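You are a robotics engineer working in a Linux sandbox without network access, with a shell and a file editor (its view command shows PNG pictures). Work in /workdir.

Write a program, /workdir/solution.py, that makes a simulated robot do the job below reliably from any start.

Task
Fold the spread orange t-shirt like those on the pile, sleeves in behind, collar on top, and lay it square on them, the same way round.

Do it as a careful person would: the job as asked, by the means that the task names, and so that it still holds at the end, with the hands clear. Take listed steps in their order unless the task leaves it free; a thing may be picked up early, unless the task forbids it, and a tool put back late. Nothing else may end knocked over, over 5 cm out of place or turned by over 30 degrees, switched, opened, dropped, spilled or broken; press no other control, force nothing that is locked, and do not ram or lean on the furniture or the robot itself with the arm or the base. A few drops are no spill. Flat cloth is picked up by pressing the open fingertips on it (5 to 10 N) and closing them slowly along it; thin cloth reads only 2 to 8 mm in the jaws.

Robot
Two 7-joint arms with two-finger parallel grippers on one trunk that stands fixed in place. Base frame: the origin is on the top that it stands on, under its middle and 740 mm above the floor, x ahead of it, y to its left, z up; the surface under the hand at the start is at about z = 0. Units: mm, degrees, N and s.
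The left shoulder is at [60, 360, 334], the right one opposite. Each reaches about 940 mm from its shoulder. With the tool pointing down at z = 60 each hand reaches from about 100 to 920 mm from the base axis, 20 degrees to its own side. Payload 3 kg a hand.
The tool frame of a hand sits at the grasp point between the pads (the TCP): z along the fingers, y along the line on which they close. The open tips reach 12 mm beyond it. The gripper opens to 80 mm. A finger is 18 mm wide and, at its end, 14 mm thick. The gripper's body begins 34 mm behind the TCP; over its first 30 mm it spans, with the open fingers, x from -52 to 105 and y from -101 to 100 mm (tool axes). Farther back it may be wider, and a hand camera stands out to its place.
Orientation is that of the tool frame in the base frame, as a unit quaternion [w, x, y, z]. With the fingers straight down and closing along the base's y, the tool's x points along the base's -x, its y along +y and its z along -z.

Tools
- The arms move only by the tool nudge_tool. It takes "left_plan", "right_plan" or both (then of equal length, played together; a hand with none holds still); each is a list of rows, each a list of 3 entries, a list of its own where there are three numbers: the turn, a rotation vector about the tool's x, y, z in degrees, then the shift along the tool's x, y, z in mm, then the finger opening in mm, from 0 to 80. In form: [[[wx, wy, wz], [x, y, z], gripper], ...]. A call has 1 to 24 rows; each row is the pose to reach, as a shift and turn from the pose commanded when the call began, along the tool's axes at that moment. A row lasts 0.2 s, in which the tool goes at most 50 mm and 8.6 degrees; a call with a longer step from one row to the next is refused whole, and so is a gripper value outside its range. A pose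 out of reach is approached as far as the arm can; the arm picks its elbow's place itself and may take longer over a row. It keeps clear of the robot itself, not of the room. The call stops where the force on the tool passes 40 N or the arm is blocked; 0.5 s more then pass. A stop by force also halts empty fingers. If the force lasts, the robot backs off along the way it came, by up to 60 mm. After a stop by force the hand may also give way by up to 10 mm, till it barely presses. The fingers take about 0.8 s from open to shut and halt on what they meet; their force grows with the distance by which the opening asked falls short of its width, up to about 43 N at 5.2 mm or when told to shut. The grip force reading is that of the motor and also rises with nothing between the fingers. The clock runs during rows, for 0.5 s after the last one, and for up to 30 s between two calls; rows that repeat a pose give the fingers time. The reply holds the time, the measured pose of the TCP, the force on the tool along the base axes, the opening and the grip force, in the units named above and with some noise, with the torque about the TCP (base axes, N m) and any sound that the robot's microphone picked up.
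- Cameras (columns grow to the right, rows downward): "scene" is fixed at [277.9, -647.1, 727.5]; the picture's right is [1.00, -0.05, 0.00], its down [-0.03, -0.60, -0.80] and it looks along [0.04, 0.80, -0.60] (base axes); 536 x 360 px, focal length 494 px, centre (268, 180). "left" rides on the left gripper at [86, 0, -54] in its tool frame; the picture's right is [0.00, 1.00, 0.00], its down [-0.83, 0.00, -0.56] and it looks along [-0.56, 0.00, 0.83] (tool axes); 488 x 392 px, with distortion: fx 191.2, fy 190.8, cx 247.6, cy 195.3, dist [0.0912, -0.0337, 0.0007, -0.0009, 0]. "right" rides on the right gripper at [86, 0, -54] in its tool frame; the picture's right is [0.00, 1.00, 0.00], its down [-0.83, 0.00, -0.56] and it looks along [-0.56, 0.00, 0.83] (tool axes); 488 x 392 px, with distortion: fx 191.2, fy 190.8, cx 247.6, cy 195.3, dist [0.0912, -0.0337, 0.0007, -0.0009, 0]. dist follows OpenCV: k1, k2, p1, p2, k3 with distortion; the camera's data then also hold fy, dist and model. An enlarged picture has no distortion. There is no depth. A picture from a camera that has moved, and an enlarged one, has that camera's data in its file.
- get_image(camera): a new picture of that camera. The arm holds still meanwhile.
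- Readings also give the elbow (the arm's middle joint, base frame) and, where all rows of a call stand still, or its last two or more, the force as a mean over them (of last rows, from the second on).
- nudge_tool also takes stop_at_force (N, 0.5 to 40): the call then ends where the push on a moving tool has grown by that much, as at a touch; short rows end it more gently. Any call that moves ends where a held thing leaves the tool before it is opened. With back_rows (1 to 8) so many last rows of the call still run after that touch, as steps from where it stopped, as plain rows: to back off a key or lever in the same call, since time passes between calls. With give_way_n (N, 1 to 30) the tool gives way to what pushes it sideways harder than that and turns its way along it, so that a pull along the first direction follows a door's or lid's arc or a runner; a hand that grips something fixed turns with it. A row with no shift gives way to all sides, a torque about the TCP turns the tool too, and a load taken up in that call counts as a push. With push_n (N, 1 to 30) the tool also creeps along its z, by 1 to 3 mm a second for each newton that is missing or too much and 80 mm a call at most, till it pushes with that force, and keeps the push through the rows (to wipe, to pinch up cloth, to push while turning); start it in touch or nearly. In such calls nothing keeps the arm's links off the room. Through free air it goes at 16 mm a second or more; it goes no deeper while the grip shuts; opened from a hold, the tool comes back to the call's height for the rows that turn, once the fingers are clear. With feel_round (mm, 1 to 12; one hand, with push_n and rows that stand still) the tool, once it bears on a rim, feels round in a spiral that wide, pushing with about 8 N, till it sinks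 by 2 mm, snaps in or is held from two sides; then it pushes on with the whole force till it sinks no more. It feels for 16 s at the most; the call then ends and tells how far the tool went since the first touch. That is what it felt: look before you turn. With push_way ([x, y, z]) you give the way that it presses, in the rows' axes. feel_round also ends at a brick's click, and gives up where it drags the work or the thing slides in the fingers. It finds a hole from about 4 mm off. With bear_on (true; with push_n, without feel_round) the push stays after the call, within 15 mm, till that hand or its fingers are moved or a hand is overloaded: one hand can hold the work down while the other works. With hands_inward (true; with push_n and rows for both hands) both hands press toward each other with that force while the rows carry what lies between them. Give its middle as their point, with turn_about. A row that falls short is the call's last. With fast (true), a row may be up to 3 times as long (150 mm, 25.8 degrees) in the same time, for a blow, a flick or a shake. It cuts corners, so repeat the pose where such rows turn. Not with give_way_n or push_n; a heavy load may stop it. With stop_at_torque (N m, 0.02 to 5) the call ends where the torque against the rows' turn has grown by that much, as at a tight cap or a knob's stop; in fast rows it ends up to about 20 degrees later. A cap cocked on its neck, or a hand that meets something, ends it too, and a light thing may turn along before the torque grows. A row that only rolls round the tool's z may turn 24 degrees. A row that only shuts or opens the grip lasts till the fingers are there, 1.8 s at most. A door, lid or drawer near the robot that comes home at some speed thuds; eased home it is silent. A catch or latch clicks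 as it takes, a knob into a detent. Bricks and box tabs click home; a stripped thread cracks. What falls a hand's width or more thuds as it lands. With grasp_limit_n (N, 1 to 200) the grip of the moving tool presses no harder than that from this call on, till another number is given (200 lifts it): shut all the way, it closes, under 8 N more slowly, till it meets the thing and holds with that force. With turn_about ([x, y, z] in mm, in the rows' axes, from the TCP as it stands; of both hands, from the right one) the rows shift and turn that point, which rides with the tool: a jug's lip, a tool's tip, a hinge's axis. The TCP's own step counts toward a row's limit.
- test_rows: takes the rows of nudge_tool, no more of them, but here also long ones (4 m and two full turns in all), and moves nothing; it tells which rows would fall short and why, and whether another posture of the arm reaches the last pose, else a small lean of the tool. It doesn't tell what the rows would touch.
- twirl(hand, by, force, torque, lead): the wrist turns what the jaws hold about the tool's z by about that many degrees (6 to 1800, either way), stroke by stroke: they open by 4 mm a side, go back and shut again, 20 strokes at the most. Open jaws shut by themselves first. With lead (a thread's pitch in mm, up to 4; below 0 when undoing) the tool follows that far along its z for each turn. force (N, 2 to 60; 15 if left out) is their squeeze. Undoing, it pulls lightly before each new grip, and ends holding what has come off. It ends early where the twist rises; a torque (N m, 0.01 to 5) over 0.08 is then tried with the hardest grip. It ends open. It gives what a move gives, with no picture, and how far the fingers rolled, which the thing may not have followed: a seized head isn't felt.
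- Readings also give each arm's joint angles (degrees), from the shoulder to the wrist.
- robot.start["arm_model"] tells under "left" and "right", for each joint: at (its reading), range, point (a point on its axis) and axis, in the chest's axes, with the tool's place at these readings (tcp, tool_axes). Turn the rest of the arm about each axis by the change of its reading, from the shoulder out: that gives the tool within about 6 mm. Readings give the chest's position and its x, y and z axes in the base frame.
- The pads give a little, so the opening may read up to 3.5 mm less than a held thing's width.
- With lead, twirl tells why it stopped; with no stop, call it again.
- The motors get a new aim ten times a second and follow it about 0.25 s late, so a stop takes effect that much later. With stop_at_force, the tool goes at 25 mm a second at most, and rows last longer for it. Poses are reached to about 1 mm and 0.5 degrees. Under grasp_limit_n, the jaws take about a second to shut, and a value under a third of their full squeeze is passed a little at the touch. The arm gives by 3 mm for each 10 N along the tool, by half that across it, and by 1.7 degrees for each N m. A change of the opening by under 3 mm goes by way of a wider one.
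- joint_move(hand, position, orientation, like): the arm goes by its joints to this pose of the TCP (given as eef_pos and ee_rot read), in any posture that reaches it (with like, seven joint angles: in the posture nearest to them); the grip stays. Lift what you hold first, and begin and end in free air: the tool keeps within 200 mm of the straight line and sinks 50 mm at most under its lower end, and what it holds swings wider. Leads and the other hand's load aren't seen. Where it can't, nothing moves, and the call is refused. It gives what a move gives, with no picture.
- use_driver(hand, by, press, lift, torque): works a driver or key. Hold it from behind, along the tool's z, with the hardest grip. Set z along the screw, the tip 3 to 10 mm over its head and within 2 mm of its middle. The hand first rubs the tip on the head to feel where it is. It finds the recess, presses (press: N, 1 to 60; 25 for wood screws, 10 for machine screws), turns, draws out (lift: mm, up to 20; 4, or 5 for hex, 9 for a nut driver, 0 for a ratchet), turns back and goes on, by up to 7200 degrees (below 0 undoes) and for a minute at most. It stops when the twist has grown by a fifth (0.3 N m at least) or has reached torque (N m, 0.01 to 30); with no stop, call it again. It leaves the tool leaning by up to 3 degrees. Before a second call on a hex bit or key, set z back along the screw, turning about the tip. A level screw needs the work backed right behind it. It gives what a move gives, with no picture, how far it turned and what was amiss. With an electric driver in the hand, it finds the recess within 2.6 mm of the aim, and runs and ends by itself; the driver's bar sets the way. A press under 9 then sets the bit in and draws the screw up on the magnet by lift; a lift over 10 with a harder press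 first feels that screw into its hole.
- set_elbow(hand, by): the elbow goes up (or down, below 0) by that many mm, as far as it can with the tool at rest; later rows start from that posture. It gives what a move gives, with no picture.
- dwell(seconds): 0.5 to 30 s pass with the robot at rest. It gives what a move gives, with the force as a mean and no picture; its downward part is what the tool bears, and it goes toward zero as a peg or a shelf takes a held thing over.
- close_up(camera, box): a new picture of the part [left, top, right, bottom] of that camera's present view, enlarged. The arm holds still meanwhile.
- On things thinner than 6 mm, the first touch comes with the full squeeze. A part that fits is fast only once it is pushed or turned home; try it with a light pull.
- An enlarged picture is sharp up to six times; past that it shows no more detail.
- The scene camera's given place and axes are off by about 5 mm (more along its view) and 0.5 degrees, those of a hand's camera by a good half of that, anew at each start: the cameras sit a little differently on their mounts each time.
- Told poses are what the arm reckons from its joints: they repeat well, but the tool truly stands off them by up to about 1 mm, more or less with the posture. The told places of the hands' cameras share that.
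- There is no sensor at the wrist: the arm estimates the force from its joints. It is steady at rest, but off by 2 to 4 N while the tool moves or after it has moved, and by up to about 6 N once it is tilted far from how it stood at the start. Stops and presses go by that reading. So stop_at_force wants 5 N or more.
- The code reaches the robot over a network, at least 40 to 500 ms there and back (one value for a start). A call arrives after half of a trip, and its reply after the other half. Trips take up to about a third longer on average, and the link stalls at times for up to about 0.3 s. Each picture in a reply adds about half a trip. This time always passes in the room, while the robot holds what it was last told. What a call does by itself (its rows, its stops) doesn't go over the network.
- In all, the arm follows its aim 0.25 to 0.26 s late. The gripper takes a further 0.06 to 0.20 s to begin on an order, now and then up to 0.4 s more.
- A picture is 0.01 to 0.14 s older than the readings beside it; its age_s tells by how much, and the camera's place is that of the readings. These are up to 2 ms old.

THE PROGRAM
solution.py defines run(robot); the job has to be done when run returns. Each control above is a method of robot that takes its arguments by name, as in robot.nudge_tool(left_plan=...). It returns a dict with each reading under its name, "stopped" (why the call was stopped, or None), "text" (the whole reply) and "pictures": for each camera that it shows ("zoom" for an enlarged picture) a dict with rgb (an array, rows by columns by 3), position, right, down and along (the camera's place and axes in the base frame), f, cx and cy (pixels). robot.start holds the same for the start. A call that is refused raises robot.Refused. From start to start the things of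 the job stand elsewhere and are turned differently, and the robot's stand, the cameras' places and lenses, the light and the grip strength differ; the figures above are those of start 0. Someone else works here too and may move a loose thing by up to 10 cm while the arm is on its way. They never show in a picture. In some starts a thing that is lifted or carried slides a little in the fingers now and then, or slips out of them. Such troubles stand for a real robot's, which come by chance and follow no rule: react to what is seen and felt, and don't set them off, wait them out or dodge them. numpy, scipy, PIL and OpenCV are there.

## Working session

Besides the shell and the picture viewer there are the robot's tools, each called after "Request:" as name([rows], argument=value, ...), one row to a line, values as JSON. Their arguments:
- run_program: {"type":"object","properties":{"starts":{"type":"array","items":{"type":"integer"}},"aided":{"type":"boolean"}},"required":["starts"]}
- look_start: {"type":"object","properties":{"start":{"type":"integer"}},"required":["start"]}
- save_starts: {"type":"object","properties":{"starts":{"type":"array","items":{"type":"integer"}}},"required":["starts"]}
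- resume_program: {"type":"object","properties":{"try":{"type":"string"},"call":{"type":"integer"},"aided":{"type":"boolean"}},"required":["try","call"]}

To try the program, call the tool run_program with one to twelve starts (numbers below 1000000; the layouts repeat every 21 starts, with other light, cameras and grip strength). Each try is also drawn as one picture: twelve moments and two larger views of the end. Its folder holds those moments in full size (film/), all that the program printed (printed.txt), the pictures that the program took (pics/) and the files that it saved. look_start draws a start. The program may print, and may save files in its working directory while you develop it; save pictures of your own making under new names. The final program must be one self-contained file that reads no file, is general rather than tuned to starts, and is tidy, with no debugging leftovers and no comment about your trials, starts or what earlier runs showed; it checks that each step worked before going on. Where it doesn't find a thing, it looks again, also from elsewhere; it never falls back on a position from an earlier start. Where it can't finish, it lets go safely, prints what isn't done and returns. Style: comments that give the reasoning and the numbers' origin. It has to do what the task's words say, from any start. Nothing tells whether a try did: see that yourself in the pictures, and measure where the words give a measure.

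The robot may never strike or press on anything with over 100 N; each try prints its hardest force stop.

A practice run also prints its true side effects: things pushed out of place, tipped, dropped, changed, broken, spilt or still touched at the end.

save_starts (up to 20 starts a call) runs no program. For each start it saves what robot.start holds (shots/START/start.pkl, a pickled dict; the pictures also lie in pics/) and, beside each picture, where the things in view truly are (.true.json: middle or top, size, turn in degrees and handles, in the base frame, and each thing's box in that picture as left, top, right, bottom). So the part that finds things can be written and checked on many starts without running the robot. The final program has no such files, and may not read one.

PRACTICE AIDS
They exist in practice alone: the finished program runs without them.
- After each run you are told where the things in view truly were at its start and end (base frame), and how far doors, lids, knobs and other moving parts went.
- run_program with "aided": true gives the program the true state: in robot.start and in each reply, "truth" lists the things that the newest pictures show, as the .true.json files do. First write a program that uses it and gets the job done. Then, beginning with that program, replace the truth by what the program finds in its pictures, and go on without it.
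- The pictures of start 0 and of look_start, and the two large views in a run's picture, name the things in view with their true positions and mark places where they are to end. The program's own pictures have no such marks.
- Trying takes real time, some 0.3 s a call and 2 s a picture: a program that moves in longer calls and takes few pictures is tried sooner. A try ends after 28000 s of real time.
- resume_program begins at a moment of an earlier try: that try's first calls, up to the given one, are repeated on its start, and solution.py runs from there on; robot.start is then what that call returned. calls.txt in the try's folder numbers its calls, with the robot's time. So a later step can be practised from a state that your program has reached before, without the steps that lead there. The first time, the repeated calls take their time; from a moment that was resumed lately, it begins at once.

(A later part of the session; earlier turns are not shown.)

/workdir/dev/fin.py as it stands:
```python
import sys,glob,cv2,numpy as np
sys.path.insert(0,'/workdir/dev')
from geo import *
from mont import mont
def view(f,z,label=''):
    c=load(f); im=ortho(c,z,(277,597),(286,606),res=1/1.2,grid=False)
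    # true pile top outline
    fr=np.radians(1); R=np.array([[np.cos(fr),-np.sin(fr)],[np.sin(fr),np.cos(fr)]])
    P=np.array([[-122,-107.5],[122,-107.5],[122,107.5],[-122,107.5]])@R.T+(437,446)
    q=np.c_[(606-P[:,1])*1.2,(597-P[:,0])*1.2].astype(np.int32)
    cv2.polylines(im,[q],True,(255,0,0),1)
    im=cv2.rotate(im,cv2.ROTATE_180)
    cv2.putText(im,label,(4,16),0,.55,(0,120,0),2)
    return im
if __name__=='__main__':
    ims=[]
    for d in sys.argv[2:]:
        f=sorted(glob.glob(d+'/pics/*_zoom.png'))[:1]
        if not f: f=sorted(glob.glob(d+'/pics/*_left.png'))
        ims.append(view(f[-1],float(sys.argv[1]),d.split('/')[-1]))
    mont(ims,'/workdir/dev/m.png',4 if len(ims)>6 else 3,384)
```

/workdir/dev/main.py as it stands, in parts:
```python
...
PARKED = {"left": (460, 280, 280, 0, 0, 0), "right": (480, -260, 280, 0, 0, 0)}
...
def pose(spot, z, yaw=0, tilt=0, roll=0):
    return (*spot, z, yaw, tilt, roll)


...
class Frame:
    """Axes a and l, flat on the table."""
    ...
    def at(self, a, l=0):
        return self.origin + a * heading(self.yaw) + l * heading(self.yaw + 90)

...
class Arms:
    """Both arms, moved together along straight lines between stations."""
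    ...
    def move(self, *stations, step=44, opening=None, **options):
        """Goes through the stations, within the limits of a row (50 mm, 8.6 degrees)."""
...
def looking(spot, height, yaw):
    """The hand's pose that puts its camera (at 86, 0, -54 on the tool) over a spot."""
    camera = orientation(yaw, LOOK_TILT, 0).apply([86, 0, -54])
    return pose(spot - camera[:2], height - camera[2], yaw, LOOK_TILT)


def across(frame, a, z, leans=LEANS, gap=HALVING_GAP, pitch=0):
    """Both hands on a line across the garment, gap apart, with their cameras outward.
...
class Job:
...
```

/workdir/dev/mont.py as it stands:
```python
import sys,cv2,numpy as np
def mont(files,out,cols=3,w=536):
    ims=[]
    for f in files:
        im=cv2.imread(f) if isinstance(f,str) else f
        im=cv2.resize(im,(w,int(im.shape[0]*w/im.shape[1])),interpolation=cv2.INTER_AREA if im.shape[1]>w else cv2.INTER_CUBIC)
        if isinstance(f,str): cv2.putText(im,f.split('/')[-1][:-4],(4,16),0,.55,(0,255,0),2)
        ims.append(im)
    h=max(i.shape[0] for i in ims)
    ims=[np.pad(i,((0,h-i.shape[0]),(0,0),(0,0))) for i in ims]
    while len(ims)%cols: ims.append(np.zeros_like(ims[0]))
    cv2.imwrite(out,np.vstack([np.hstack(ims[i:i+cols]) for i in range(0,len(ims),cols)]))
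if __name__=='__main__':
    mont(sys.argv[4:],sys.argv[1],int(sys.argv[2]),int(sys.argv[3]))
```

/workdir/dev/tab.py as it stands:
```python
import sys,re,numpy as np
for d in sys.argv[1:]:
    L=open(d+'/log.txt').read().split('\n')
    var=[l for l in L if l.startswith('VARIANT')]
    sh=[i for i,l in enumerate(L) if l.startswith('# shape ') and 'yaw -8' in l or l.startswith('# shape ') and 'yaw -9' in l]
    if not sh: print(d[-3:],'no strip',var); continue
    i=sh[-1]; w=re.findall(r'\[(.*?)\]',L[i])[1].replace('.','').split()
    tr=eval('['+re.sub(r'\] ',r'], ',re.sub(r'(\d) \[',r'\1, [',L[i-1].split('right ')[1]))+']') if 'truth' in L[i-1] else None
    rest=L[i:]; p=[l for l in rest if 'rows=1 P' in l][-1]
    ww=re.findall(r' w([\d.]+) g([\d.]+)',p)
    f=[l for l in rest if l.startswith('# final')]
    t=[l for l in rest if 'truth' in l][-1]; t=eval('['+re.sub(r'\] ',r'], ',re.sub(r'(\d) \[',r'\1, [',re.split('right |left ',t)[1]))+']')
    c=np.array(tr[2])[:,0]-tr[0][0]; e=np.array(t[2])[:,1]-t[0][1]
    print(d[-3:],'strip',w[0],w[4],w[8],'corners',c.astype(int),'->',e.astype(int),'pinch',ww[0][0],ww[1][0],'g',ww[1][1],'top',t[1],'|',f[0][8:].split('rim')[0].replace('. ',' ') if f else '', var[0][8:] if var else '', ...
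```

View /workdir/runs/027_start401/film.png

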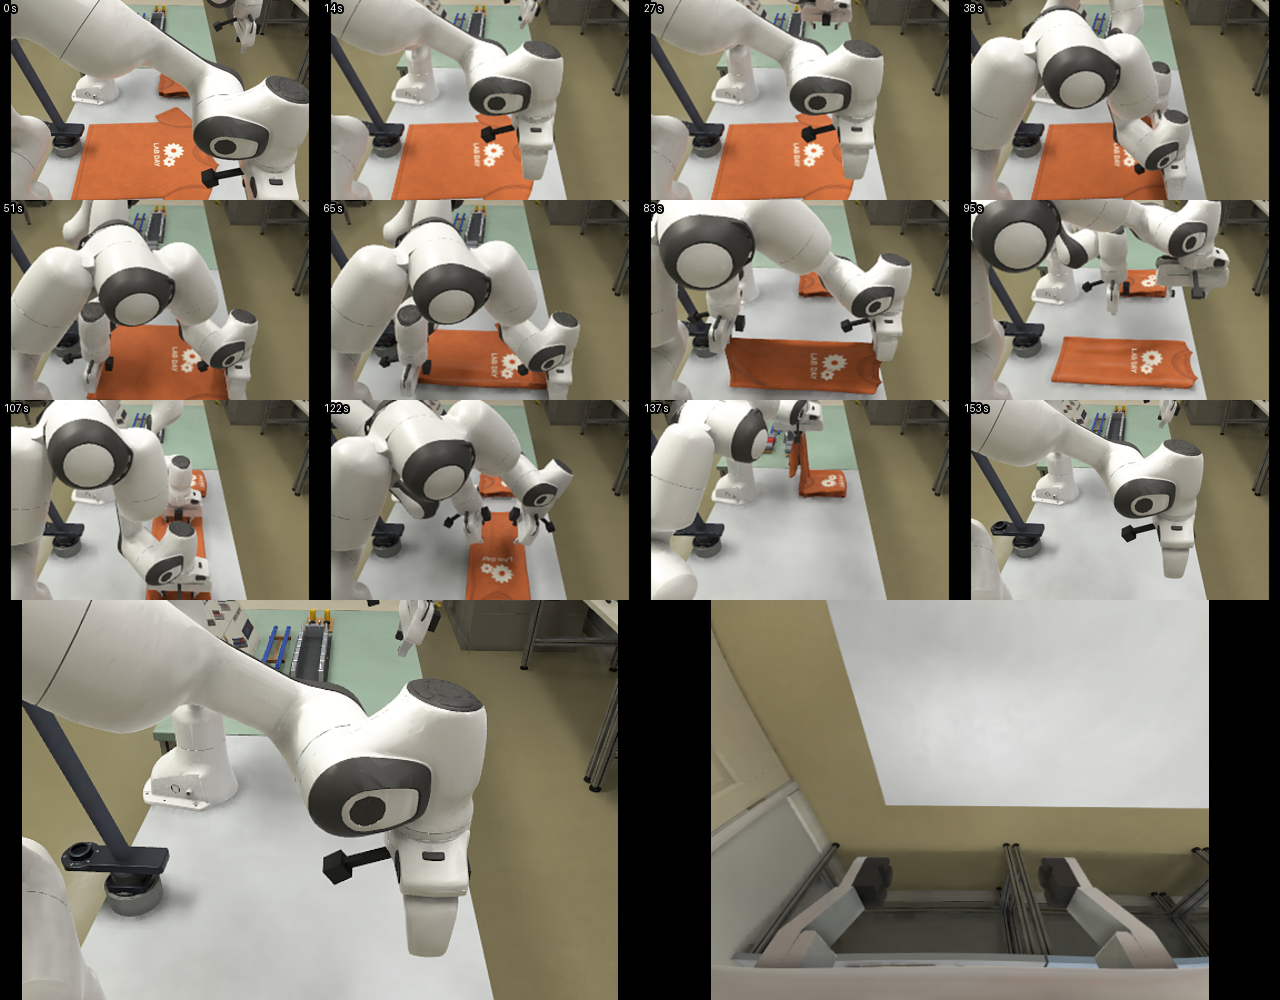

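```bash
cd /workdir; tail -12 runs/027_start401/calls.txt | cut -c1-200; ls runs/027_start401/pics; cat dev/geo.py | head -60
cat > dev/tuck1.py <<'EOF'

def dev_run(robot):
    A=Arms(robot); J=Job(robot); J.arms=A
    fr=Frame(np.array([437.+122,446+2]),-179.)
    def zoom():
        A.move([looking(np.array([437.,446]),420,0),PARKED['right']],opening=80)
        robot.close_up(camera='left', box=[150, 10, 350, 240]); robot.get_image(camera='left')
    def hands(half,z,a=180): return across(fr,a,z,(0,0),2*half+18)
    zoom()
    for half in (107,100):
        A.move([pose((470,560),250,-45),pose((480,60),250,45)],hands(140,130),opening=40)
        A.move(hands(140,49))
        robot.get_image(camera='right')
        A.move(hands(half,49),step=8)
        robot.get_image(camera='right'); robot.get_image(camera='scene')
        A.move(hands(135,49),hands(140,130),step=20)
        A.move([pose((470,560),250,-45),pose((480,60),250,45)])
        zoom()
EOF
cat dev/main.py dev/hook.py dev/tuck1.py > solution.py
```

```text
74 137.6 s test_rows
75 137.7 s test_rows
76 137.7 s test_rows
77 137.8 s test_rows
78 137.8 s test_rows
79 139.0 s nudge_tool
80 142.4 s nudge_tool
81 146.0 s nudge_tool
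82 147.2 s nudge_tool
83 148.3 s nudge_tool
84 153.0 s nudge_tool
85 153.0 s get_image
000_left.json
000_left.png
000_right.json
000_right.png
000_scene.json
000_scene.png
002_right.json
002_right.png
005_right.json
005_right.png
008_left.json
008_left.png
010_left.json
010_left.png
012_left.json
012_left.png
015_left.json
015_left.png
018_left.json
018_left.png
020_left.json
020_left.png
023_right.json
023_right.png
025_left.json
025_left.png
034_right.json
034_right.png
036_left.json
036_left.png
050_right.json
050_right.png
052_left.json
052_left.png
065_right.json
065_right.png
069_left.json
069_left.png
078_right.json
078_right.png
081_left.json
081_left.png
085_left.json
085_left.png
094_left.json
094_left.png
107_left.json
107_left.png
import json,cv2,numpy as np
def load(path):
    c=json.load(open(path[:-4]+'.json'))
    for k in ('position','right','down','along','dist'):
        if k in c: c[k]=np.array(c[k],float)
    c['rgb']=cv2.imread(path)[:,:,::-1].copy(); return c
def project(c,P):
    d=np.asarray(P,float)-c['position']
    z=d@c['along']; x=(d@c['right'])/z; y=(d@c['down'])/z
    ok=z>1
    if c.get('dist') is not None:
        k1,k2,p1,p2,k3=c['dist']; r2=x*x+y*y; ok=ok&(r2<2.8)
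        s=1+k1*r2+k2*r2*r2+k3*r2**3
        x,y=x*s+2*p1*x*y+p2*(r2+2*x*x),y*s+p1*(r2+2*y*y)+2*p2*x*y
    u=c['f']*x+c['cx']; v=c.get('fy',c['f'])*y+c['cy']
    return np.where(ok,u,-99),np.where(ok,v,-99)
def ortho(c,z=2,xr=(-150,750),yr=(-650,650),res=1.0,grid=True):
    xs=np.arange(xr[1],xr[0],-res); ys=np.arange(yr[1],yr[0],-res)
    X,Y=np.meshgrid(xs,ys,indexing='ij')
    u,v=project(c,np.dstack([X,Y,np.full_like(X,z,dtype=float)]))
    im=cv2.remap(c['rgb'],(u-.5).astype('f4'),(v-.5).astype('f4'),cv2.INTER_LINEAR)[:,:,::-1].copy()
    if grid:
        o=im.copy()
        for x in range(-200,900,100):
            r=int((xr[1]-x)/res); cv2.line(o,(0,r),(5000,r),(255,0,0),1); cv2.putText(im,str(x),(2,r-2),0,.45,(255,0,0),1);cv2.putText(o,str(x),(2,r-2),0,.45,(255,0,0),1)
        for y in range(-700,800,100):
            r=int((yr[1]-y)/res); cv2.line(o,(r,0),(r,5000),(255,0,0),1); cv2.putText(im,str(y),(r+2,12),0,.45,(255,0,0),1);cv2.putText(o,str(y),(r+2,12),0,.45,(255,0,0),1)
        im=cv2.addWeighted(im,.65,o,.35,0)
    return im
```

Request:
resume_program(try="027_start401", call=85, aided=true)

```text
start 401: the program ran to its end; ended at 182 s after 25 calls; force stops 0; side effects: none; picture: runs/028_start401/film.png
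truly, at the start (base frame, mm): spread orange t-shirt middle [322.0, -18.0, 2.0], its own corners (two of the hem, then the upper outer ends) [[46.0, 138.0, 2.0], [81.0, -225.0, 3.0], [475.0, -279.0, 3.0], [421.0, 267.0, 3.0]], the middle of its top edge [545.0, 4.0, 2.0], 100% lying open; folded orange t-shirt middle [437.0, 446.0, 31.0], turned 91.0 degrees; folded orange t-shirt middle [440.0, 442.0, 10.0], turned 89.0 degrees
truly, at the end (base frame, mm): spread orange t-shirt middle [445.0, 449.0, 53.0], its own corners (two of the hem, then the upper outer ends) [[321.0, 383.0, 52.0], [326.0, 492.0, 49.0], [386.0, 486.0, 50.0], [400.0, 453.0, 48.0]], the middle of its top edge [331.0, 450.0, 48.0], 28% lying open
```

```bash
cd /workdir; cat runs/028_start401/log.txt | cut -c1-260; ls runs/028_start401/pics; cat > dev/seq.py <<'EOF'
import sys,glob,cv2,numpy as np
sys.path.insert(0,'/workdir/dev')
from fin import view
from mont import mont
ims=[]
for d in sys.argv[1:]:
    for f in sorted(glob.glob(d+'/pics/*_zoom.png')): ims.append(view(f,52,d[-3:]+' '+f.split('/')[-1][:3]))
mont(ims,'/workdir/dev/m.png',4 if len(ims)>6 and len(ims)%3 else 3,384)
EOF
python3 dev/seq.py runs/028_start401
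```

```text
[1] rows=1  t=153.8 real=1  | [502, 446, 342] F-0.5 w80.0 g0.1 J[-16, -6, 6, 122, -2, 82, -9] | [480, -259, 280] F0.2 w79.8 g0.1 J[32, -17, -18, 144, -6, 52, 19]
[2]   truth left [444.0, 449.0, 53.0] 81.0 [[321.0, 382.0, 51.0], [325.0, 493.0, 49.0], [385.0, 486.0, 50.0], [399.0, 453.0, 48.0]] [330.0, 450.0, 48.0]
[3]   truth left [444.0, 449.0, 53.0] 81.0 [[321.0, 382.0, 51.0], [325.0, 493.0, 49.0], [385.0, 486.0, 50.0], [399.0, 453.0, 48.0]] [330.0, 450.0, 48.0]
[4] rows=15  t=157.7 real=8  | [376, 594, 130] F0.2 w40.0 g0.0 J[-19, -2, -18, 158, -1, 24, -125] | [380, 296, 131] F-0.1 w39.8 g0.0 J[58, 46, 8, 81, -7, 54, -24]
[5] rows=2  t=159.6 real=10  | [376, 594, 49] F-0.5 w40.0 g0.0 J[-22, 15, -11, 155, 15, 11, -136] | [381, 296, 50] F1.3 w39.8 g0.2 J[58, 54, 8, 79, -8, 48, -23]
[6]   truth right [444.0, 449.0, 53.0] 81.0 [[321.0, 382.0, 51.0], [325.0, 493.0, 49.0], [385.0, 486.0, 50.0], [399.0, 453.0, 48.0]] [330.0, 450.0, 48.0]
[7] rows=5  t=161.2 real=26  | [377, 562, 49] F0.3 w40.0 g0.1 J[-18, 13, -10, 158, 14, 9, -132] | [381, 329, 49] F-0.6 w39.8 g0.1 J[60, 60, 7, 67, -8, 53, -22]
[8]   truth right [444.0, 449.0, 53.0] 81.0 [[321.0, 382.0, 51.0], [325.0, 493.0, 49.0], [385.0, 486.0, 50.0], [399.0, 453.0, 48.0]] [330.0, 450.0, 48.0]
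[9]   truth scene [444.0, 449.0, 53.0] 81.0 [[321.0, 382.0, 51.0], [325.0, 493.0, 49.0], [385.0, 486.0, 50.0], [399.0, 453.0, 48.0]] [330.0, 450.0, 48.0]
[10] rows=7  t=163.4 real=49  | [376, 594, 130] F-1.2 w40.0 g0.0 J[-19, -2, -18, 158, -1, 24, -125] | [382, 296, 129] F-0.6 w39.8 g0.0 J[57, 46, 9, 81, -8, 54, -23]
[11] rows=7  t=165.7 real=52  | [471, 560, 250] F1.2 w40.0 g0.0 J[-17, -9, -9, 142, -2, 47, -70] | [480, 59, 250] F-0.2 w39.8 g0.1 J[47, 13, -2, 115, 1, 53, -1]
[12] rows=8  t=168.6 real=55  | [501, 446, 342] F0.1 w80.0 g0.2 J[-14, -7, 4, 122, -3, 82, -9] | [480, -259, 281] F0.3 w79.8 g0.0 J[31, -17, -17, 144, -7, 52, 18]
[13]   truth left [444.0, 449.0, 53.0] 81.0 [[321.0, 382.0, 51.0], [325.0, 493.0, 49.0], [385.0, 486.0, 50.0], [399.0, 453.0, 48.0]] [330.0, 450.0, 48.0]
[14]   truth left [444.0, 449.0, 53.0] 81.0 [[321.0, 382.0, 51.0], [325.0, 493.0, 49.0], [385.0, 486.0, 50.0], [399.0, 453.0, 48.0]] [330.0, 450.0, 48.0]
[15] rows=15  t=172.7 real=63  | [376, 594, 130] F1.4 w40.0 g0.2 J[-18, -2, -19, 158, -2, 24, -124] | [385, 298, 132] F1.1 w39.8 g0.1 J[58, 46, 8, 79, -7, 55, -24]
[16] rows=2  t=173.7 real=65  | [376, 593, 49] F2.1 w40.0 g0.1 J[-24, 14, -10, 156, 14, 11, -136] | [383, 296, 49] F0.8 w39.8 g0.1 J[58, 54, 7, 79, -8, 48, -23]
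[17]   truth right [444.0, 449.0, 53.0] 81.0 [[321.0, 382.0, 51.0], [325.0, 493.0, 49.0], [385.0, 486.0, 50.0], [399.0, 453.0, 48.0]] [330.0, 450.0, 48.0]
[18] rows=5  t=175.4 real=81  | [378, 556, 51] F1.4 w40.0 g0.0 J[-19, 13, -9, 159, 13, 8, -130] | [381, 334, 51] F4.0 w39.9 g0.2 J[60, 62, 7, 64, -8, 55, -23]
[19]   truth right [445.0, 448.0, 53.0] 80.0 [[321.0, 383.0, 52.0], [326.0, 492.0, 49.0], [386.0, 486.0, 50.0], [400.0, 453.0, 47.0]] [331.0, 450.0, 48.0]
[20]   truth scene [445.0, 448.0, 53.0] 80.0 [[321.0, 384.0, 52.0], [326.0, 492.0, 49.0], [386.0, 486.0, 50.0], [400.0, 453.0, 47.0]] [331.0, 450.0, 48.0]
[21] rows=7  t=177.7 real=105  | [374, 592, 128] F1.2 w40.0 g0.1 J[-21, -2, -16, 158, 0, 24, -125] | [381, 297, 129] F1.0 w39.8 g0.1 J[59, 46, 7, 80, -6, 54, -24]
[22] rows=7  t=179.7 real=107  | [470, 560, 250] F0.8 w40.0 g0.1 J[-19, -9, -7, 142, -2, 47, -69] | [479, 59, 248] F2.3 w39.8 g0.0 J[47, 13, -2, 115, 1, 52, -1]
[23] rows=8  t=182.0 real=110  | [502, 446, 342] F-0.4 w80.0 g0.0 J[-16, -7, 6, 122, -2, 82, -10] | [480, -260, 281] F1.1 w79.8 g0.1 J[32, -17, -18, 145, -6, 52, 19]
[24]   truth left [445.0, 449.0, 53.0] 81.0 [[321.0, 383.0, 52.0], [326.0, 492.0, 49.0], [386.0, 486.0, 50.0], [400.0, 453.0, 48.0]] [331.0, 450.0, 48.0]
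[25]   truth left [445.0, 449.0, 53.0] 81.0 [[321.0, 383.0, 52.0], [326.0, 492.0, 49.0], [386.0, 486.0, 50.0], [400.0, 453.0, 48.0]] [331.0, 450.0, 48.0]
108_left.json
108_left.png
111_zoom.json
111_zoom.png
112_left.json
112_left.png
115_right.json
115_right.png
117_right.json
117_right.png
118_scene.json
118_scene.png
122_zoom.json
122_zoom.png
123_left.json
123_left.png
127_right.json
127_right.png
129_right.json
129_right.png
130_scene.json
130_scene.png
134_zoom.json
134_zoom.png
135_left.json
135_left.png
```

View /workdir/dev/m.png

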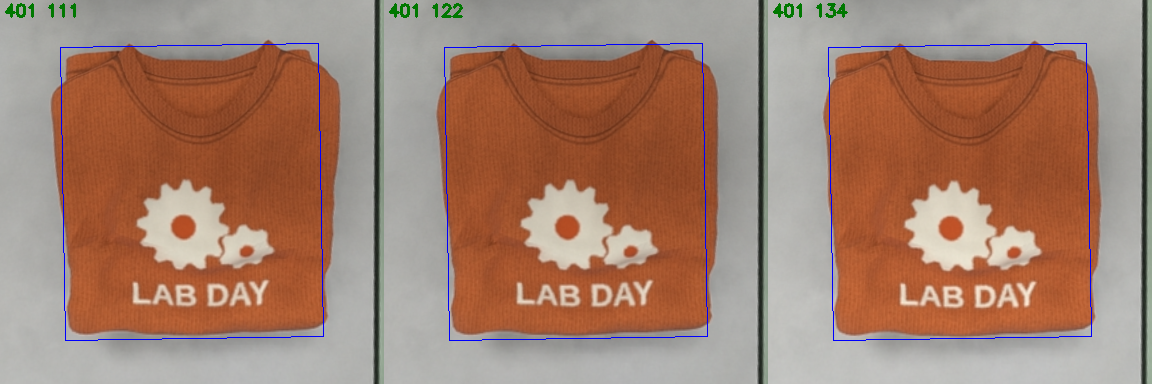

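```bash
cd /workdir; python3 - <<'EOF'
import cv2,numpy as np
d='runs/028_start401/pics/'
a=[cv2.resize(cv2.imread(d+f),None,fx=1.5,fy=1.5,interpolation=cv2.INTER_CUBIC) for f in ('115_right.png','129_right.png')]
cv2.imwrite('dev/m.png',np.hstack(a))
EOF
python3 dev/tab.py runs/025_start* | cut -c1-230
```

```text
363 strip 213 202 203 corners [ 52 -46  57 -51] -> [-82  39  -2  25] pinch 8.2 7.0 g 22.0 top 82.0 | a -4 243 of 236 l -111 119 yaw 1.2 [205 205 209 215 218 223 226 229 227.] logo [  2 -10.]  6 {'TAUT': 10} 
364 strip 204 200 198 corners [ 37 -39  64 -37] -> [-70  42  -5   0] pinch 7.8 7.0 g 32.5 top 80.0 | a -13 234 of 234 l -111 117 yaw 0.2 [202 199 205 211 215 218 220 225 226.] logo [-11 -12.]  7 {'TAUT': 15} 
365 strip 203 200 202 corners [ 31 -41  44 -57] -> [-39  42   0  49] pinch 7.8 8.8 g 20.8 top 74.0 | a -7 245 of 236 l -110 110 yaw -0.4 [209 204 207 211 213 217 219 219 219.] logo [-0 -6.]  8 {'TAUT': 20} 
366 strip 209 204 203 corners [ 51 -37  66 -23] -> [-61  35  -1  14] pinch 7.6 7.8 g 21.4 top 78.0 | a -14 238 of 236 l -106 118 yaw 1.4 [200 199 200 204 209 214 216 220 223.] logo [ -7 -10.]  9 {'TAUT': 10} 
367 strip 203 196 199 corners [ 31 -42  48 -54] -> [-51  53 -24  22] pinch 8.6 7.7 g 35.5 top 83.0 | a -4 233 of 232 l -121 119 yaw -0.8 [194 194 200 209 220 228 236 240 236.] logo [-17  -9.]  10 {'TAUT': 15} 
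368 strip 201 199 199 corners [ 30 -26  43 -58] -> [-59  49 -38  46] pinch 7.2 7.6 g 19.1 top 79.0 | a -15 242 of 235 l -114 112 yaw -1.7 [202 198 201 205 210 216 221 224 225.] logo [-10  -6.]  11 {'TAUT': 20} 
369 strip 201 196 196 corners [ 36 -41  55 -17] -> [-37  37  -6  26] pinch 6.8 6.4 g 30.2 top 76.0 | a -11 240 of 235 l -104 112 yaw 0.2 [200 197 196 202 208 210 213 213 214.] logo [-2 -6.]  12 {'TAUT': 10} 
370 strip 205 203 204 corners [ 29 -41  66 -41] -> [-39  64  -7  33] pinch 7.9 7.6 g 27.4 top 78.0 | a -13 240 of 235 l -101 121 yaw 2.8 [201 200 198 201 209 214 219 221 221.] logo [-8 -5.]  13 {'TAUT': 15} 
371 strip 202 198 204 corners [ 37 -38  51 -60] -> [-49  37 -27  48] pinch 7.2 9.6 g 20.5 top 77.0 | a -13 237 of 234 l -111 109 yaw -0.9 [204 204 209 212 213 213 217 217 218.] logo [-9 -8.]  14 {'TAUT': 20} 
372 strip 206 198 200 corners [ 48 -32  67 -50] -> [-49  37   1  31] pinch 7.0 8.6 g 31.6 top 80.0 | a -12 235 of 234 l -108 110 yaw 1.4 [203 197 199 204 207 211 214 215 216.] logo [ -7 -18.]  15 {'TAUT': 10} 
373 strip 206 204 205 corners [ 30 -41  58 -53] -> [-71  49 -32  36] pinch 7.8 8.1 g 21.6 top 78.0 | a -12 236 of 234 l -116 122 yaw 0.8 [205 203 210 214 221 227 234 237 238.] logo [-8 -7.]  16 {'TAUT': 15} 
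374 strip 200 202 205 corners [ 28 -30  63 -49] -> [-64  41  15  13] pinch 6.8 7.0 g 30.3 top 78.0 | a -9 240 of 236 l -111 129 yaw 3.9 [207 206 209 215 220 227 234 239 240.] logo [ -4 -12.]  17 {'TAUT': 20} 1
```

View /workdir/dev/m.png

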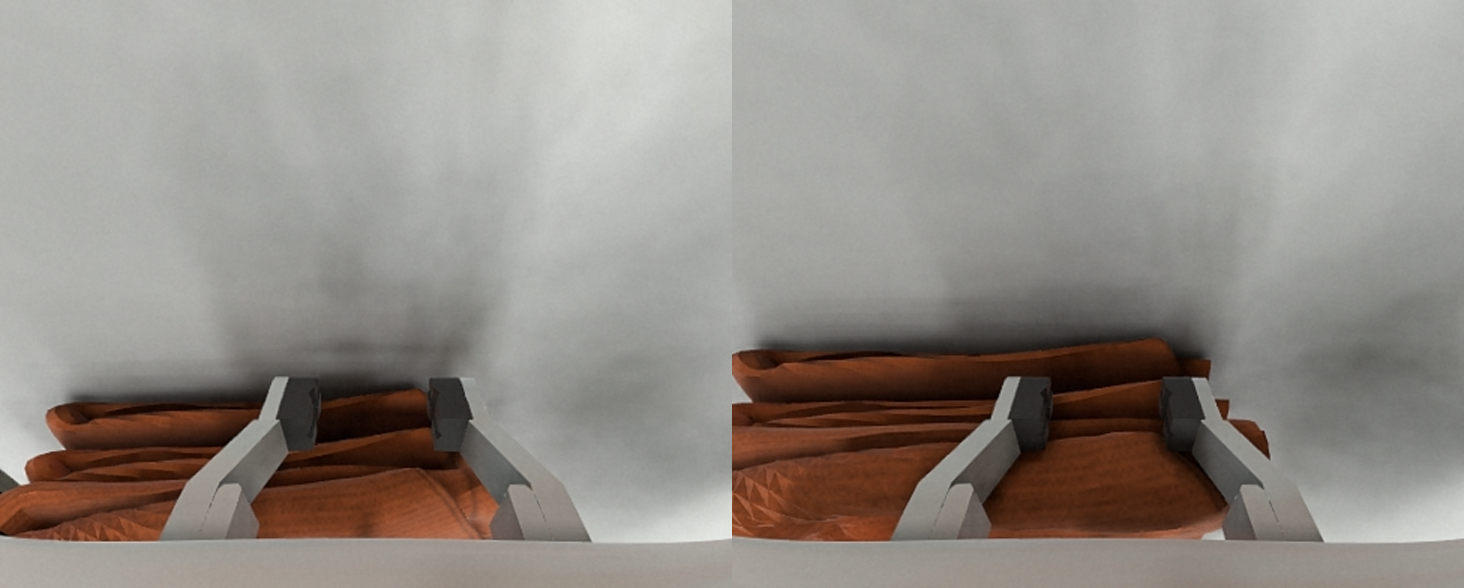

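```bash
cd /workdir; python3 - <<'EOF'
import cv2,numpy as np,glob
ims=[]
for d in sorted(glob.glob('runs/025_start*'))[:8]:
    f=sorted(glob.glob(d+'/pics/*_zoom.png'))[1]
    im=cv2.imread(f); im=cv2.rotate(im,cv2.ROTATE_180); im=cv2.resize(im,(760,int(760*im.shape[0]/im.shape[1])))
    cv2.putText(im,d[-3:],(4,16),0,.6,(0,120,0),2); ims.append(im)
cv2.imwrite('dev/m.png',np.vstack([np.hstack(ims[i:i+2]) for i in range(0,8,2)]))
EOF
```

```text
(no output)
```

View /workdir/dev/m.png

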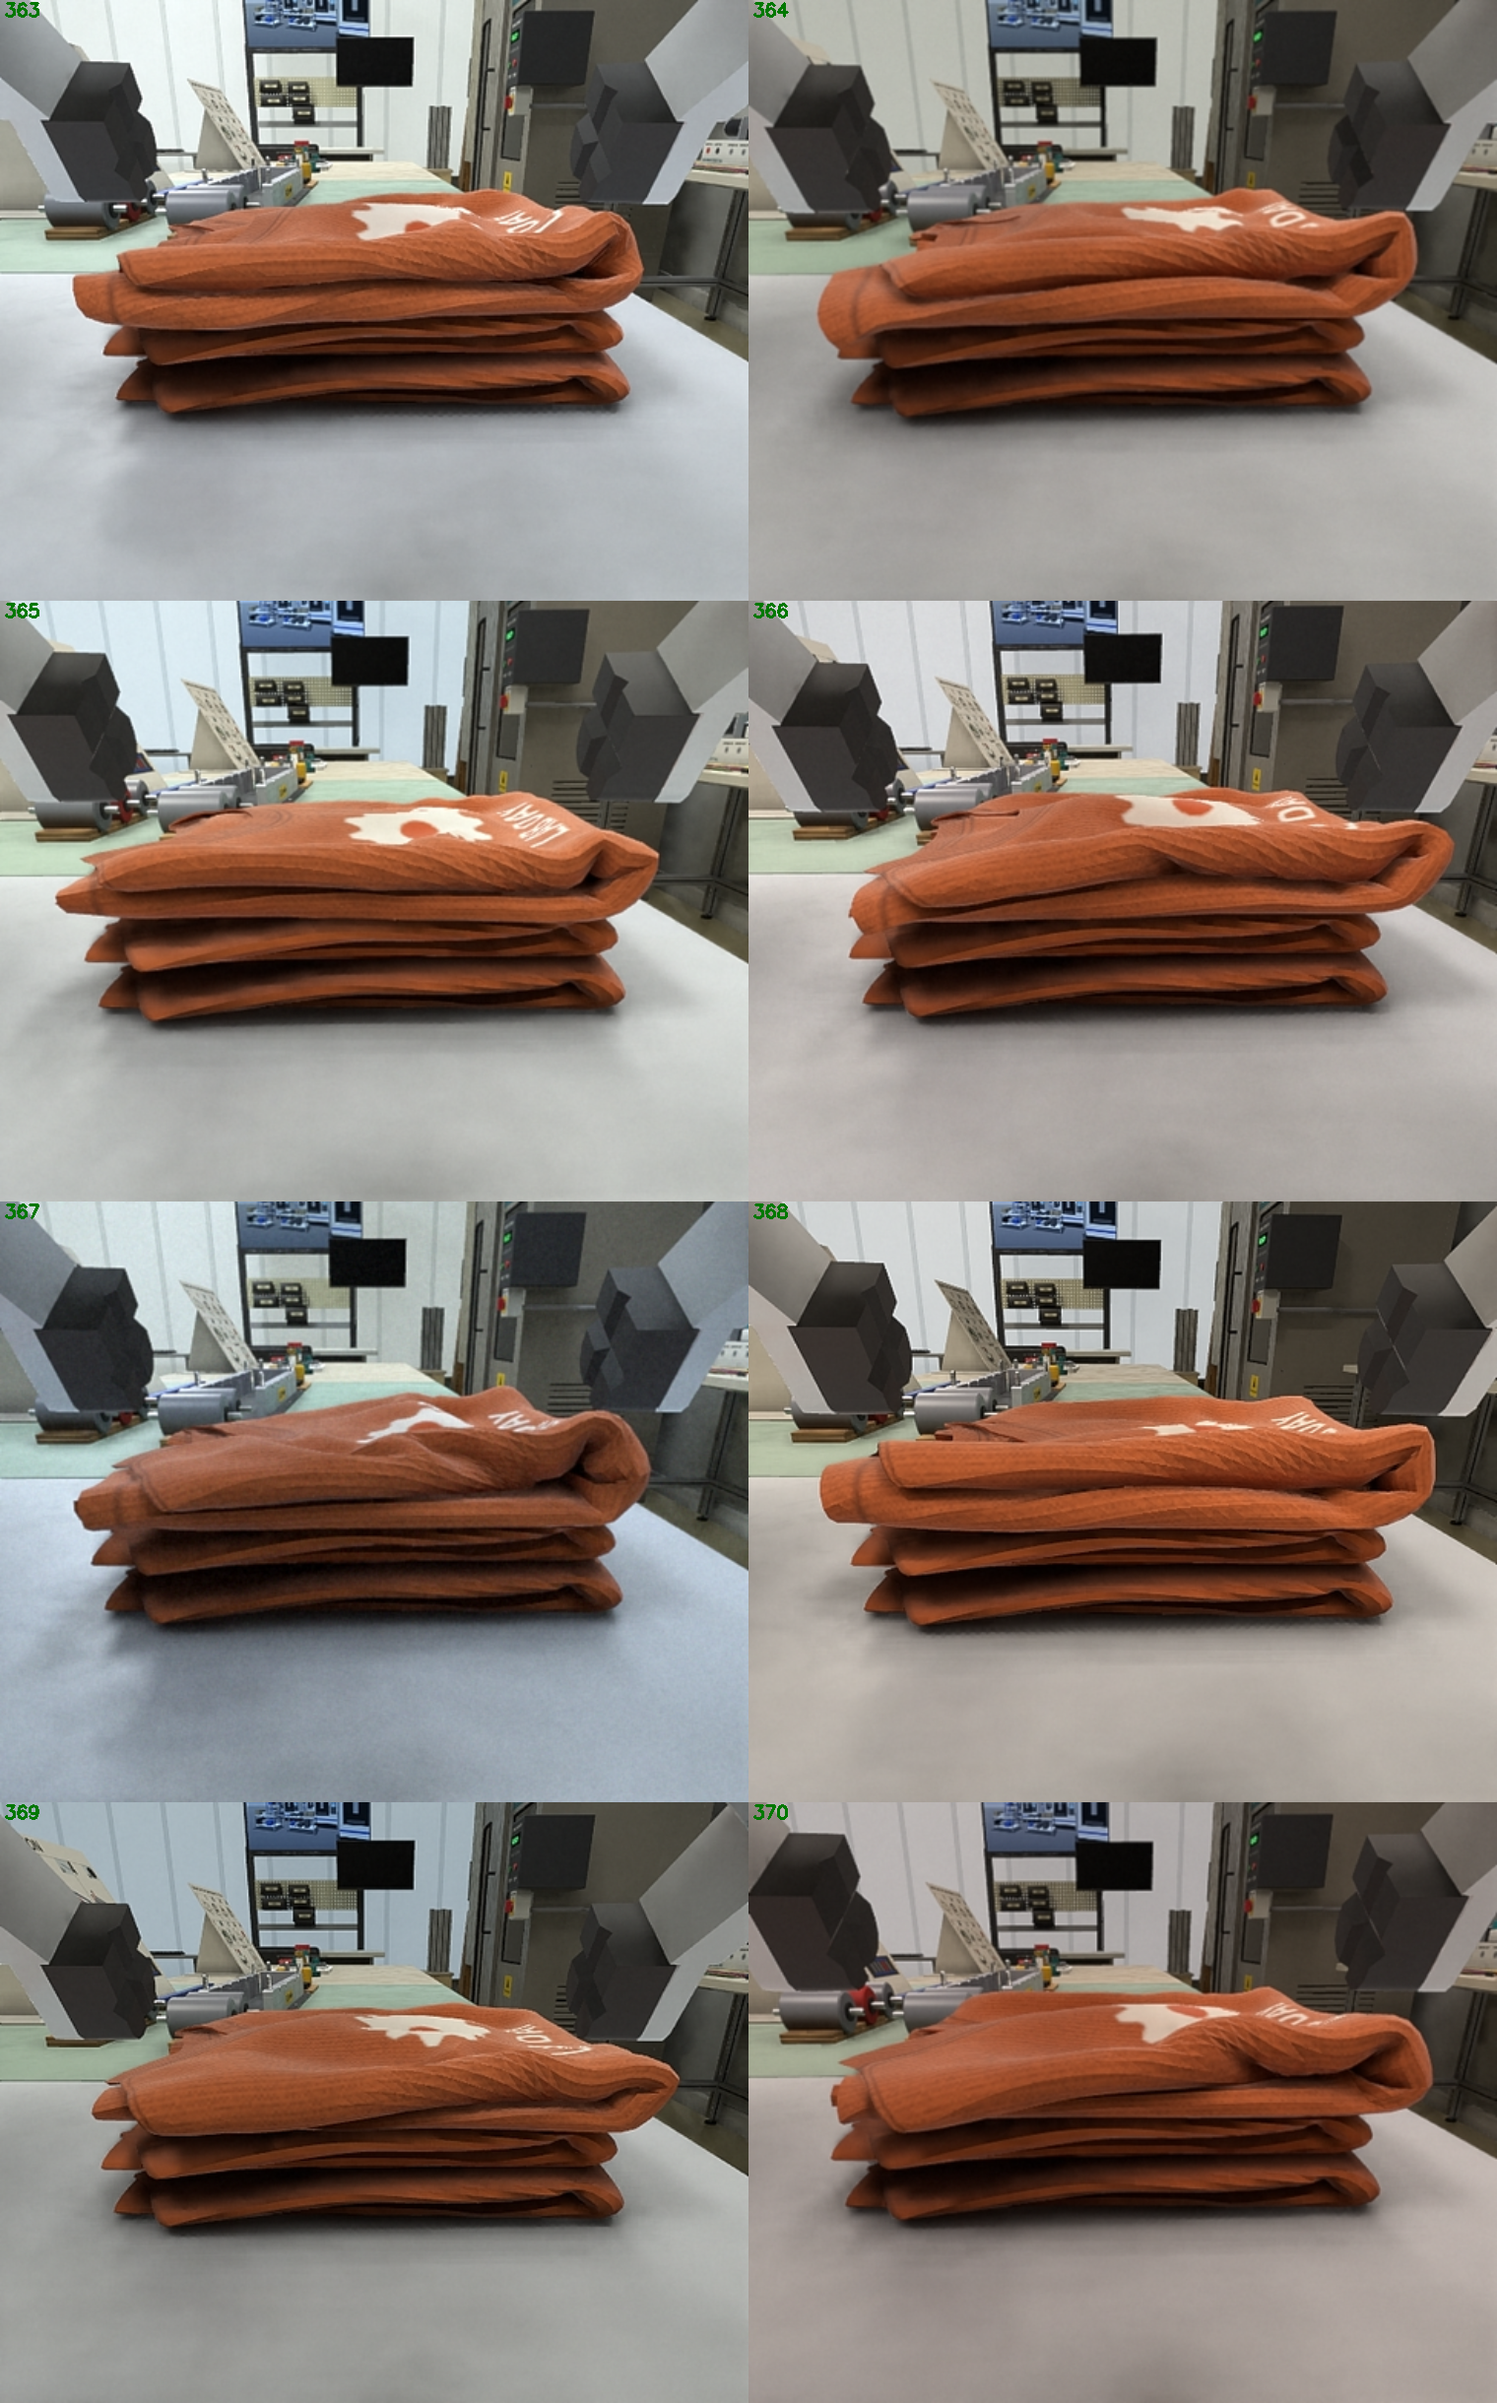

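```bash
cd /workdir; python3 - <<'EOF'
import sys,glob,cv2
sys.path.insert(0,'dev')
from fin import view
from mont import mont
ims=[view('runs/027_start401/pics/020_left.png',34,'pile'),view('runs/027_start403/pics/020_left.png',34,'pile'),view(sorted(glob.glob('runs/027_start403/pics/*_left.png'))[-1],52,'403')]
mont(ims,'dev/m.png',3,384)
EOF
cat > dev/tuck1.py <<'EOF'

def dev_run(robot):
    A=Arms(robot); J=Job(robot); J.arms=A
    fr=Frame(np.array([437.+122,446+2]),-179.)
    WAY=[pose((470,560),250,-45),pose((480,60),250,45)]
    def zoom():
        A.move([looking(np.array([437.,446]),420,0),PARKED['right']],opening=80)
        robot.close_up(camera='left', box=[150, 10, 350, 240])
    def hands(half,z,a=185): return across(fr,a,z,(0,0),2*half+18)
    for half,z in ((96,55),(88,55)):
        A.move(WAY,hands(140,130),opening=36)
        A.move(hands(140,z))
        A.move(hands(half,z),step=8)
        A.move(hands(135,z),hands(140,130),step=20)
        A.move(WAY)
        zoom()
    # press the fold's roll
    for l in (-70,0,70):
        A.move([pose(fr.at(14,l),130,0),PARKED['right']],opening=36)
        A.move([pose(fr.at(14,l),85,0),PARKED['right']])
        A.now=robot.nudge_tool(left_plan=[[[0,0,0],[0,0,0],36]]*8,push_n=12)
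        A.move([pose(fr.at(14,l),130,0),PARKED['right']])
    zoom()
EOF
cat dev/main.py dev/hook.py dev/tuck1.py > solution.py
```

```text
(no output)
```

View /workdir/dev/m.png

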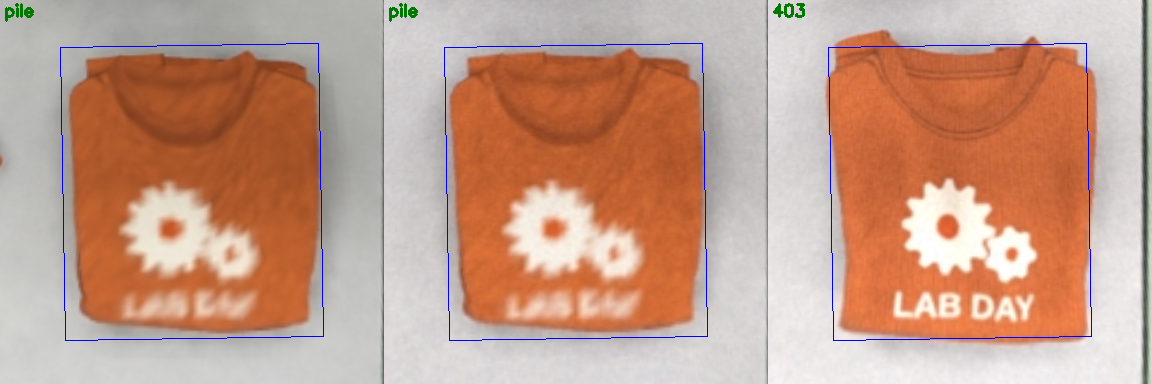

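Request:
resume_program(try="027_start401", call=85, aided=true)

```text
start 401: the program ran to its end; ended at 203 s after 28 calls; force stops 0; side effects: none; picture: runs/029_start401/film.png
truly, at the start (base frame, mm): spread orange t-shirt middle [322.0, -18.0, 2.0], its own corners (two of the hem, then the upper outer ends) [[46.0, 138.0, 2.0], [81.0, -225.0, 3.0], [475.0, -279.0, 3.0], [421.0, 267.0, 3.0]], the middle of its top edge [545.0, 4.0, 2.0], 100% lying open; folded orange t-shirt middle [437.0, 446.0, 31.0], turned 91.0 degrees; folded orange t-shirt middle [440.0, 442.0, 10.0], turned 89.0 degrees
truly, at the end (base frame, mm): spread orange t-shirt middle [448.0, 442.0, 53.0], its own corners (two of the hem, then the upper outer ends) [[327.0, 386.0, 68.0], [328.0, 475.0, 49.0], [388.0, 472.0, 50.0], [404.0, 442.0, 48.0]], the middle of its top edge [336.0, 434.0, 48.0], 27% lying open; folded orange t-shirt middle [442.0, 436.0, 31.0], turned 94.0 degrees
```

```bash
cd /workdir; cut -c1-230 runs/029_start401/log.txt | sed 's/J\[[^]]*\]//g'; python3 dev/seq.py runs/029_start401
```

```text
[1] rows=15  t=157.4 real=6  | [371, 594, 130] F-0.7 w36.3 g0.0  | [379, 296, 133] F0.0 w36.4 g0.1 
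[2] rows=2  t=159.1 real=9  | [371, 593, 55] F0.0 w36.3 g0.1  | [376, 296, 54] F2.5 w36.4 g0.0 
[3] rows=6  t=161.2 real=30  | [373, 551, 55] F1.0 w36.3 g0.4  | [376, 339, 56] F-0.5 w36.3 g0.1 
[4] rows=6  t=163.0 real=48  | [371, 593, 130] F-0.2 w36.3 g0.1  | [377, 296, 130] F0.0 w36.4 g0.1 
[5] rows=7  t=165.2 real=51  | [471, 560, 250] F0.6 w36.3 g0.1  | [480, 59, 248] F0.3 w36.4 g0.1 
[6] rows=8  t=168.1 real=55  | [501, 447, 342] F0.1 w79.8 g0.1  | [481, -258, 279] F0.4 w79.8 g0.0 
[7]   truth left [445.0, 447.0, 53.0] 81.0 [[323.0, 383.0, 59.0], [326.0, 487.0, 49.0], [386.0, 482.0, 50.0], [401.0, 449.0, 48.0]] [332.0, 445.0, 48.0]
[8] rows=15  t=172.6 real=63  | [372, 593, 130] F-0.2 w35.6 g0.1  | [376, 294, 128] F1.4 w36.2 g0.1 
[9] rows=2  t=174.4 real=66  | [371, 594, 55] F2.0 w35.6 g0.2  | [376, 296, 55] F1.6 w36.2 g0.0 
[10] rows=7  t=177.5 real=99  | [372, 542, 55] F1.8 w35.6 g0.0  | [377, 347, 55] F1.1 w36.2 g0.0 
[11] rows=7  t=179.5 real=116  | [372, 593, 130] F1.5 w35.6 g0.2  | [377, 296, 129] F0.4 w36.2 g0.0 
[12] rows=7  t=181.5 real=119  | [470, 560, 249] F0.2 w35.6 g0.1  | [480, 60, 251] F1.3 w36.2 g0.0 
[13] rows=8  t=183.7 real=121  | [501, 445, 342] F0.1 w80.0 g0.0  | [482, -261, 281] F0.2 w80.0 g0.0 
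[14]   truth left [447.0, 442.0, 54.0] 81.0 [[327.0, 387.0, 68.0], [327.0, 475.0, 49.0], [388.0, 472.0, 50.0], [403.0, 441.0, 48.0]] [335.0, 434.0, 49.0]
[15] rows=6  t=185.5 real=125  | [544, 517, 130] F0.6 w35.8 g0.1  | [480, -259, 280] F0.7 w36.2 g0.0 
[16] rows=2  t=186.5 real=135  | [544, 518, 85] F0.2 w35.8 g0.0  | [480, -260, 279] F0.7 w36.2 g0.0 
[17] rows=8 P t=188.7 real=172  | [545, 518, 62] F7.4 w35.8 g0.1  | [480, -260, 279] F0.6 w36.2 g0.0 
[18] rows=2  t=189.8 real=188  | [543, 517, 126] F0.6 w35.8 g0.1  | [480, -260, 280] F0.5 w36.2 g0.1 
[19] rows=2  t=190.8 real=189  | [546, 448, 130] F0.2 w35.8 g0.1  | [480, -260, 280] F-0.5 w36.2 g0.1 
[20] rows=2  t=191.8 real=193  | [545, 448, 85] F-1.2 w35.8 g0.0  | [480, -260, 280] F0.4 w36.2 g0.0 
[21] rows=8 P t=193.9 real=229  | [546, 448, 58] F12.2 w35.8 g0.1  | [480, -260, 280] F0.4 w36.2 g0.1 
[22] rows=2  t=195.1 real=243  | [544, 448, 125] F0.8 w35.8 g0.1  | [480, -260, 280] F-0.2 w36.2 g0.1 
[23] rows=2  t=196.1 real=246  | [546, 378, 130] F0.4 w35.8 g0.0  | [480, -260, 280] F1.3 w36.2 g0.1 
[24] rows=2  t=197.0 real=252  | [546, 378, 85] F-0.1 w35.8 g0.0  | [481, -260, 280] F1.4 w36.2 g0.1 
[25] rows=8 P t=199.2 real=292  | [547, 378, 61] F9.3 w35.8 g0.1  | [480, -260, 280] F0.8 w36.2 g0.1 
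[26] rows=2  t=200.9 real=313  | [546, 377, 126] F0.6 w35.8 g0.1  | [481, -260, 280] F0.0 w36.2 g0.1 
[27] rows=6  t=202.7 real=317  | [502, 447, 342] F-1.0 w80.0 g0.1  | [480, -260, 280] F-0.7 w79.5 g0.1 
[28]   truth left [448.0, 442.0, 53.0] 78.0 [[327.0, 386.0, 68.0], [328.0, 475.0, 49.0], [388.0, 472.0, 50.0], [404.0, 442.0, 48.0]] [336.0, 434.0, 48.0]
```

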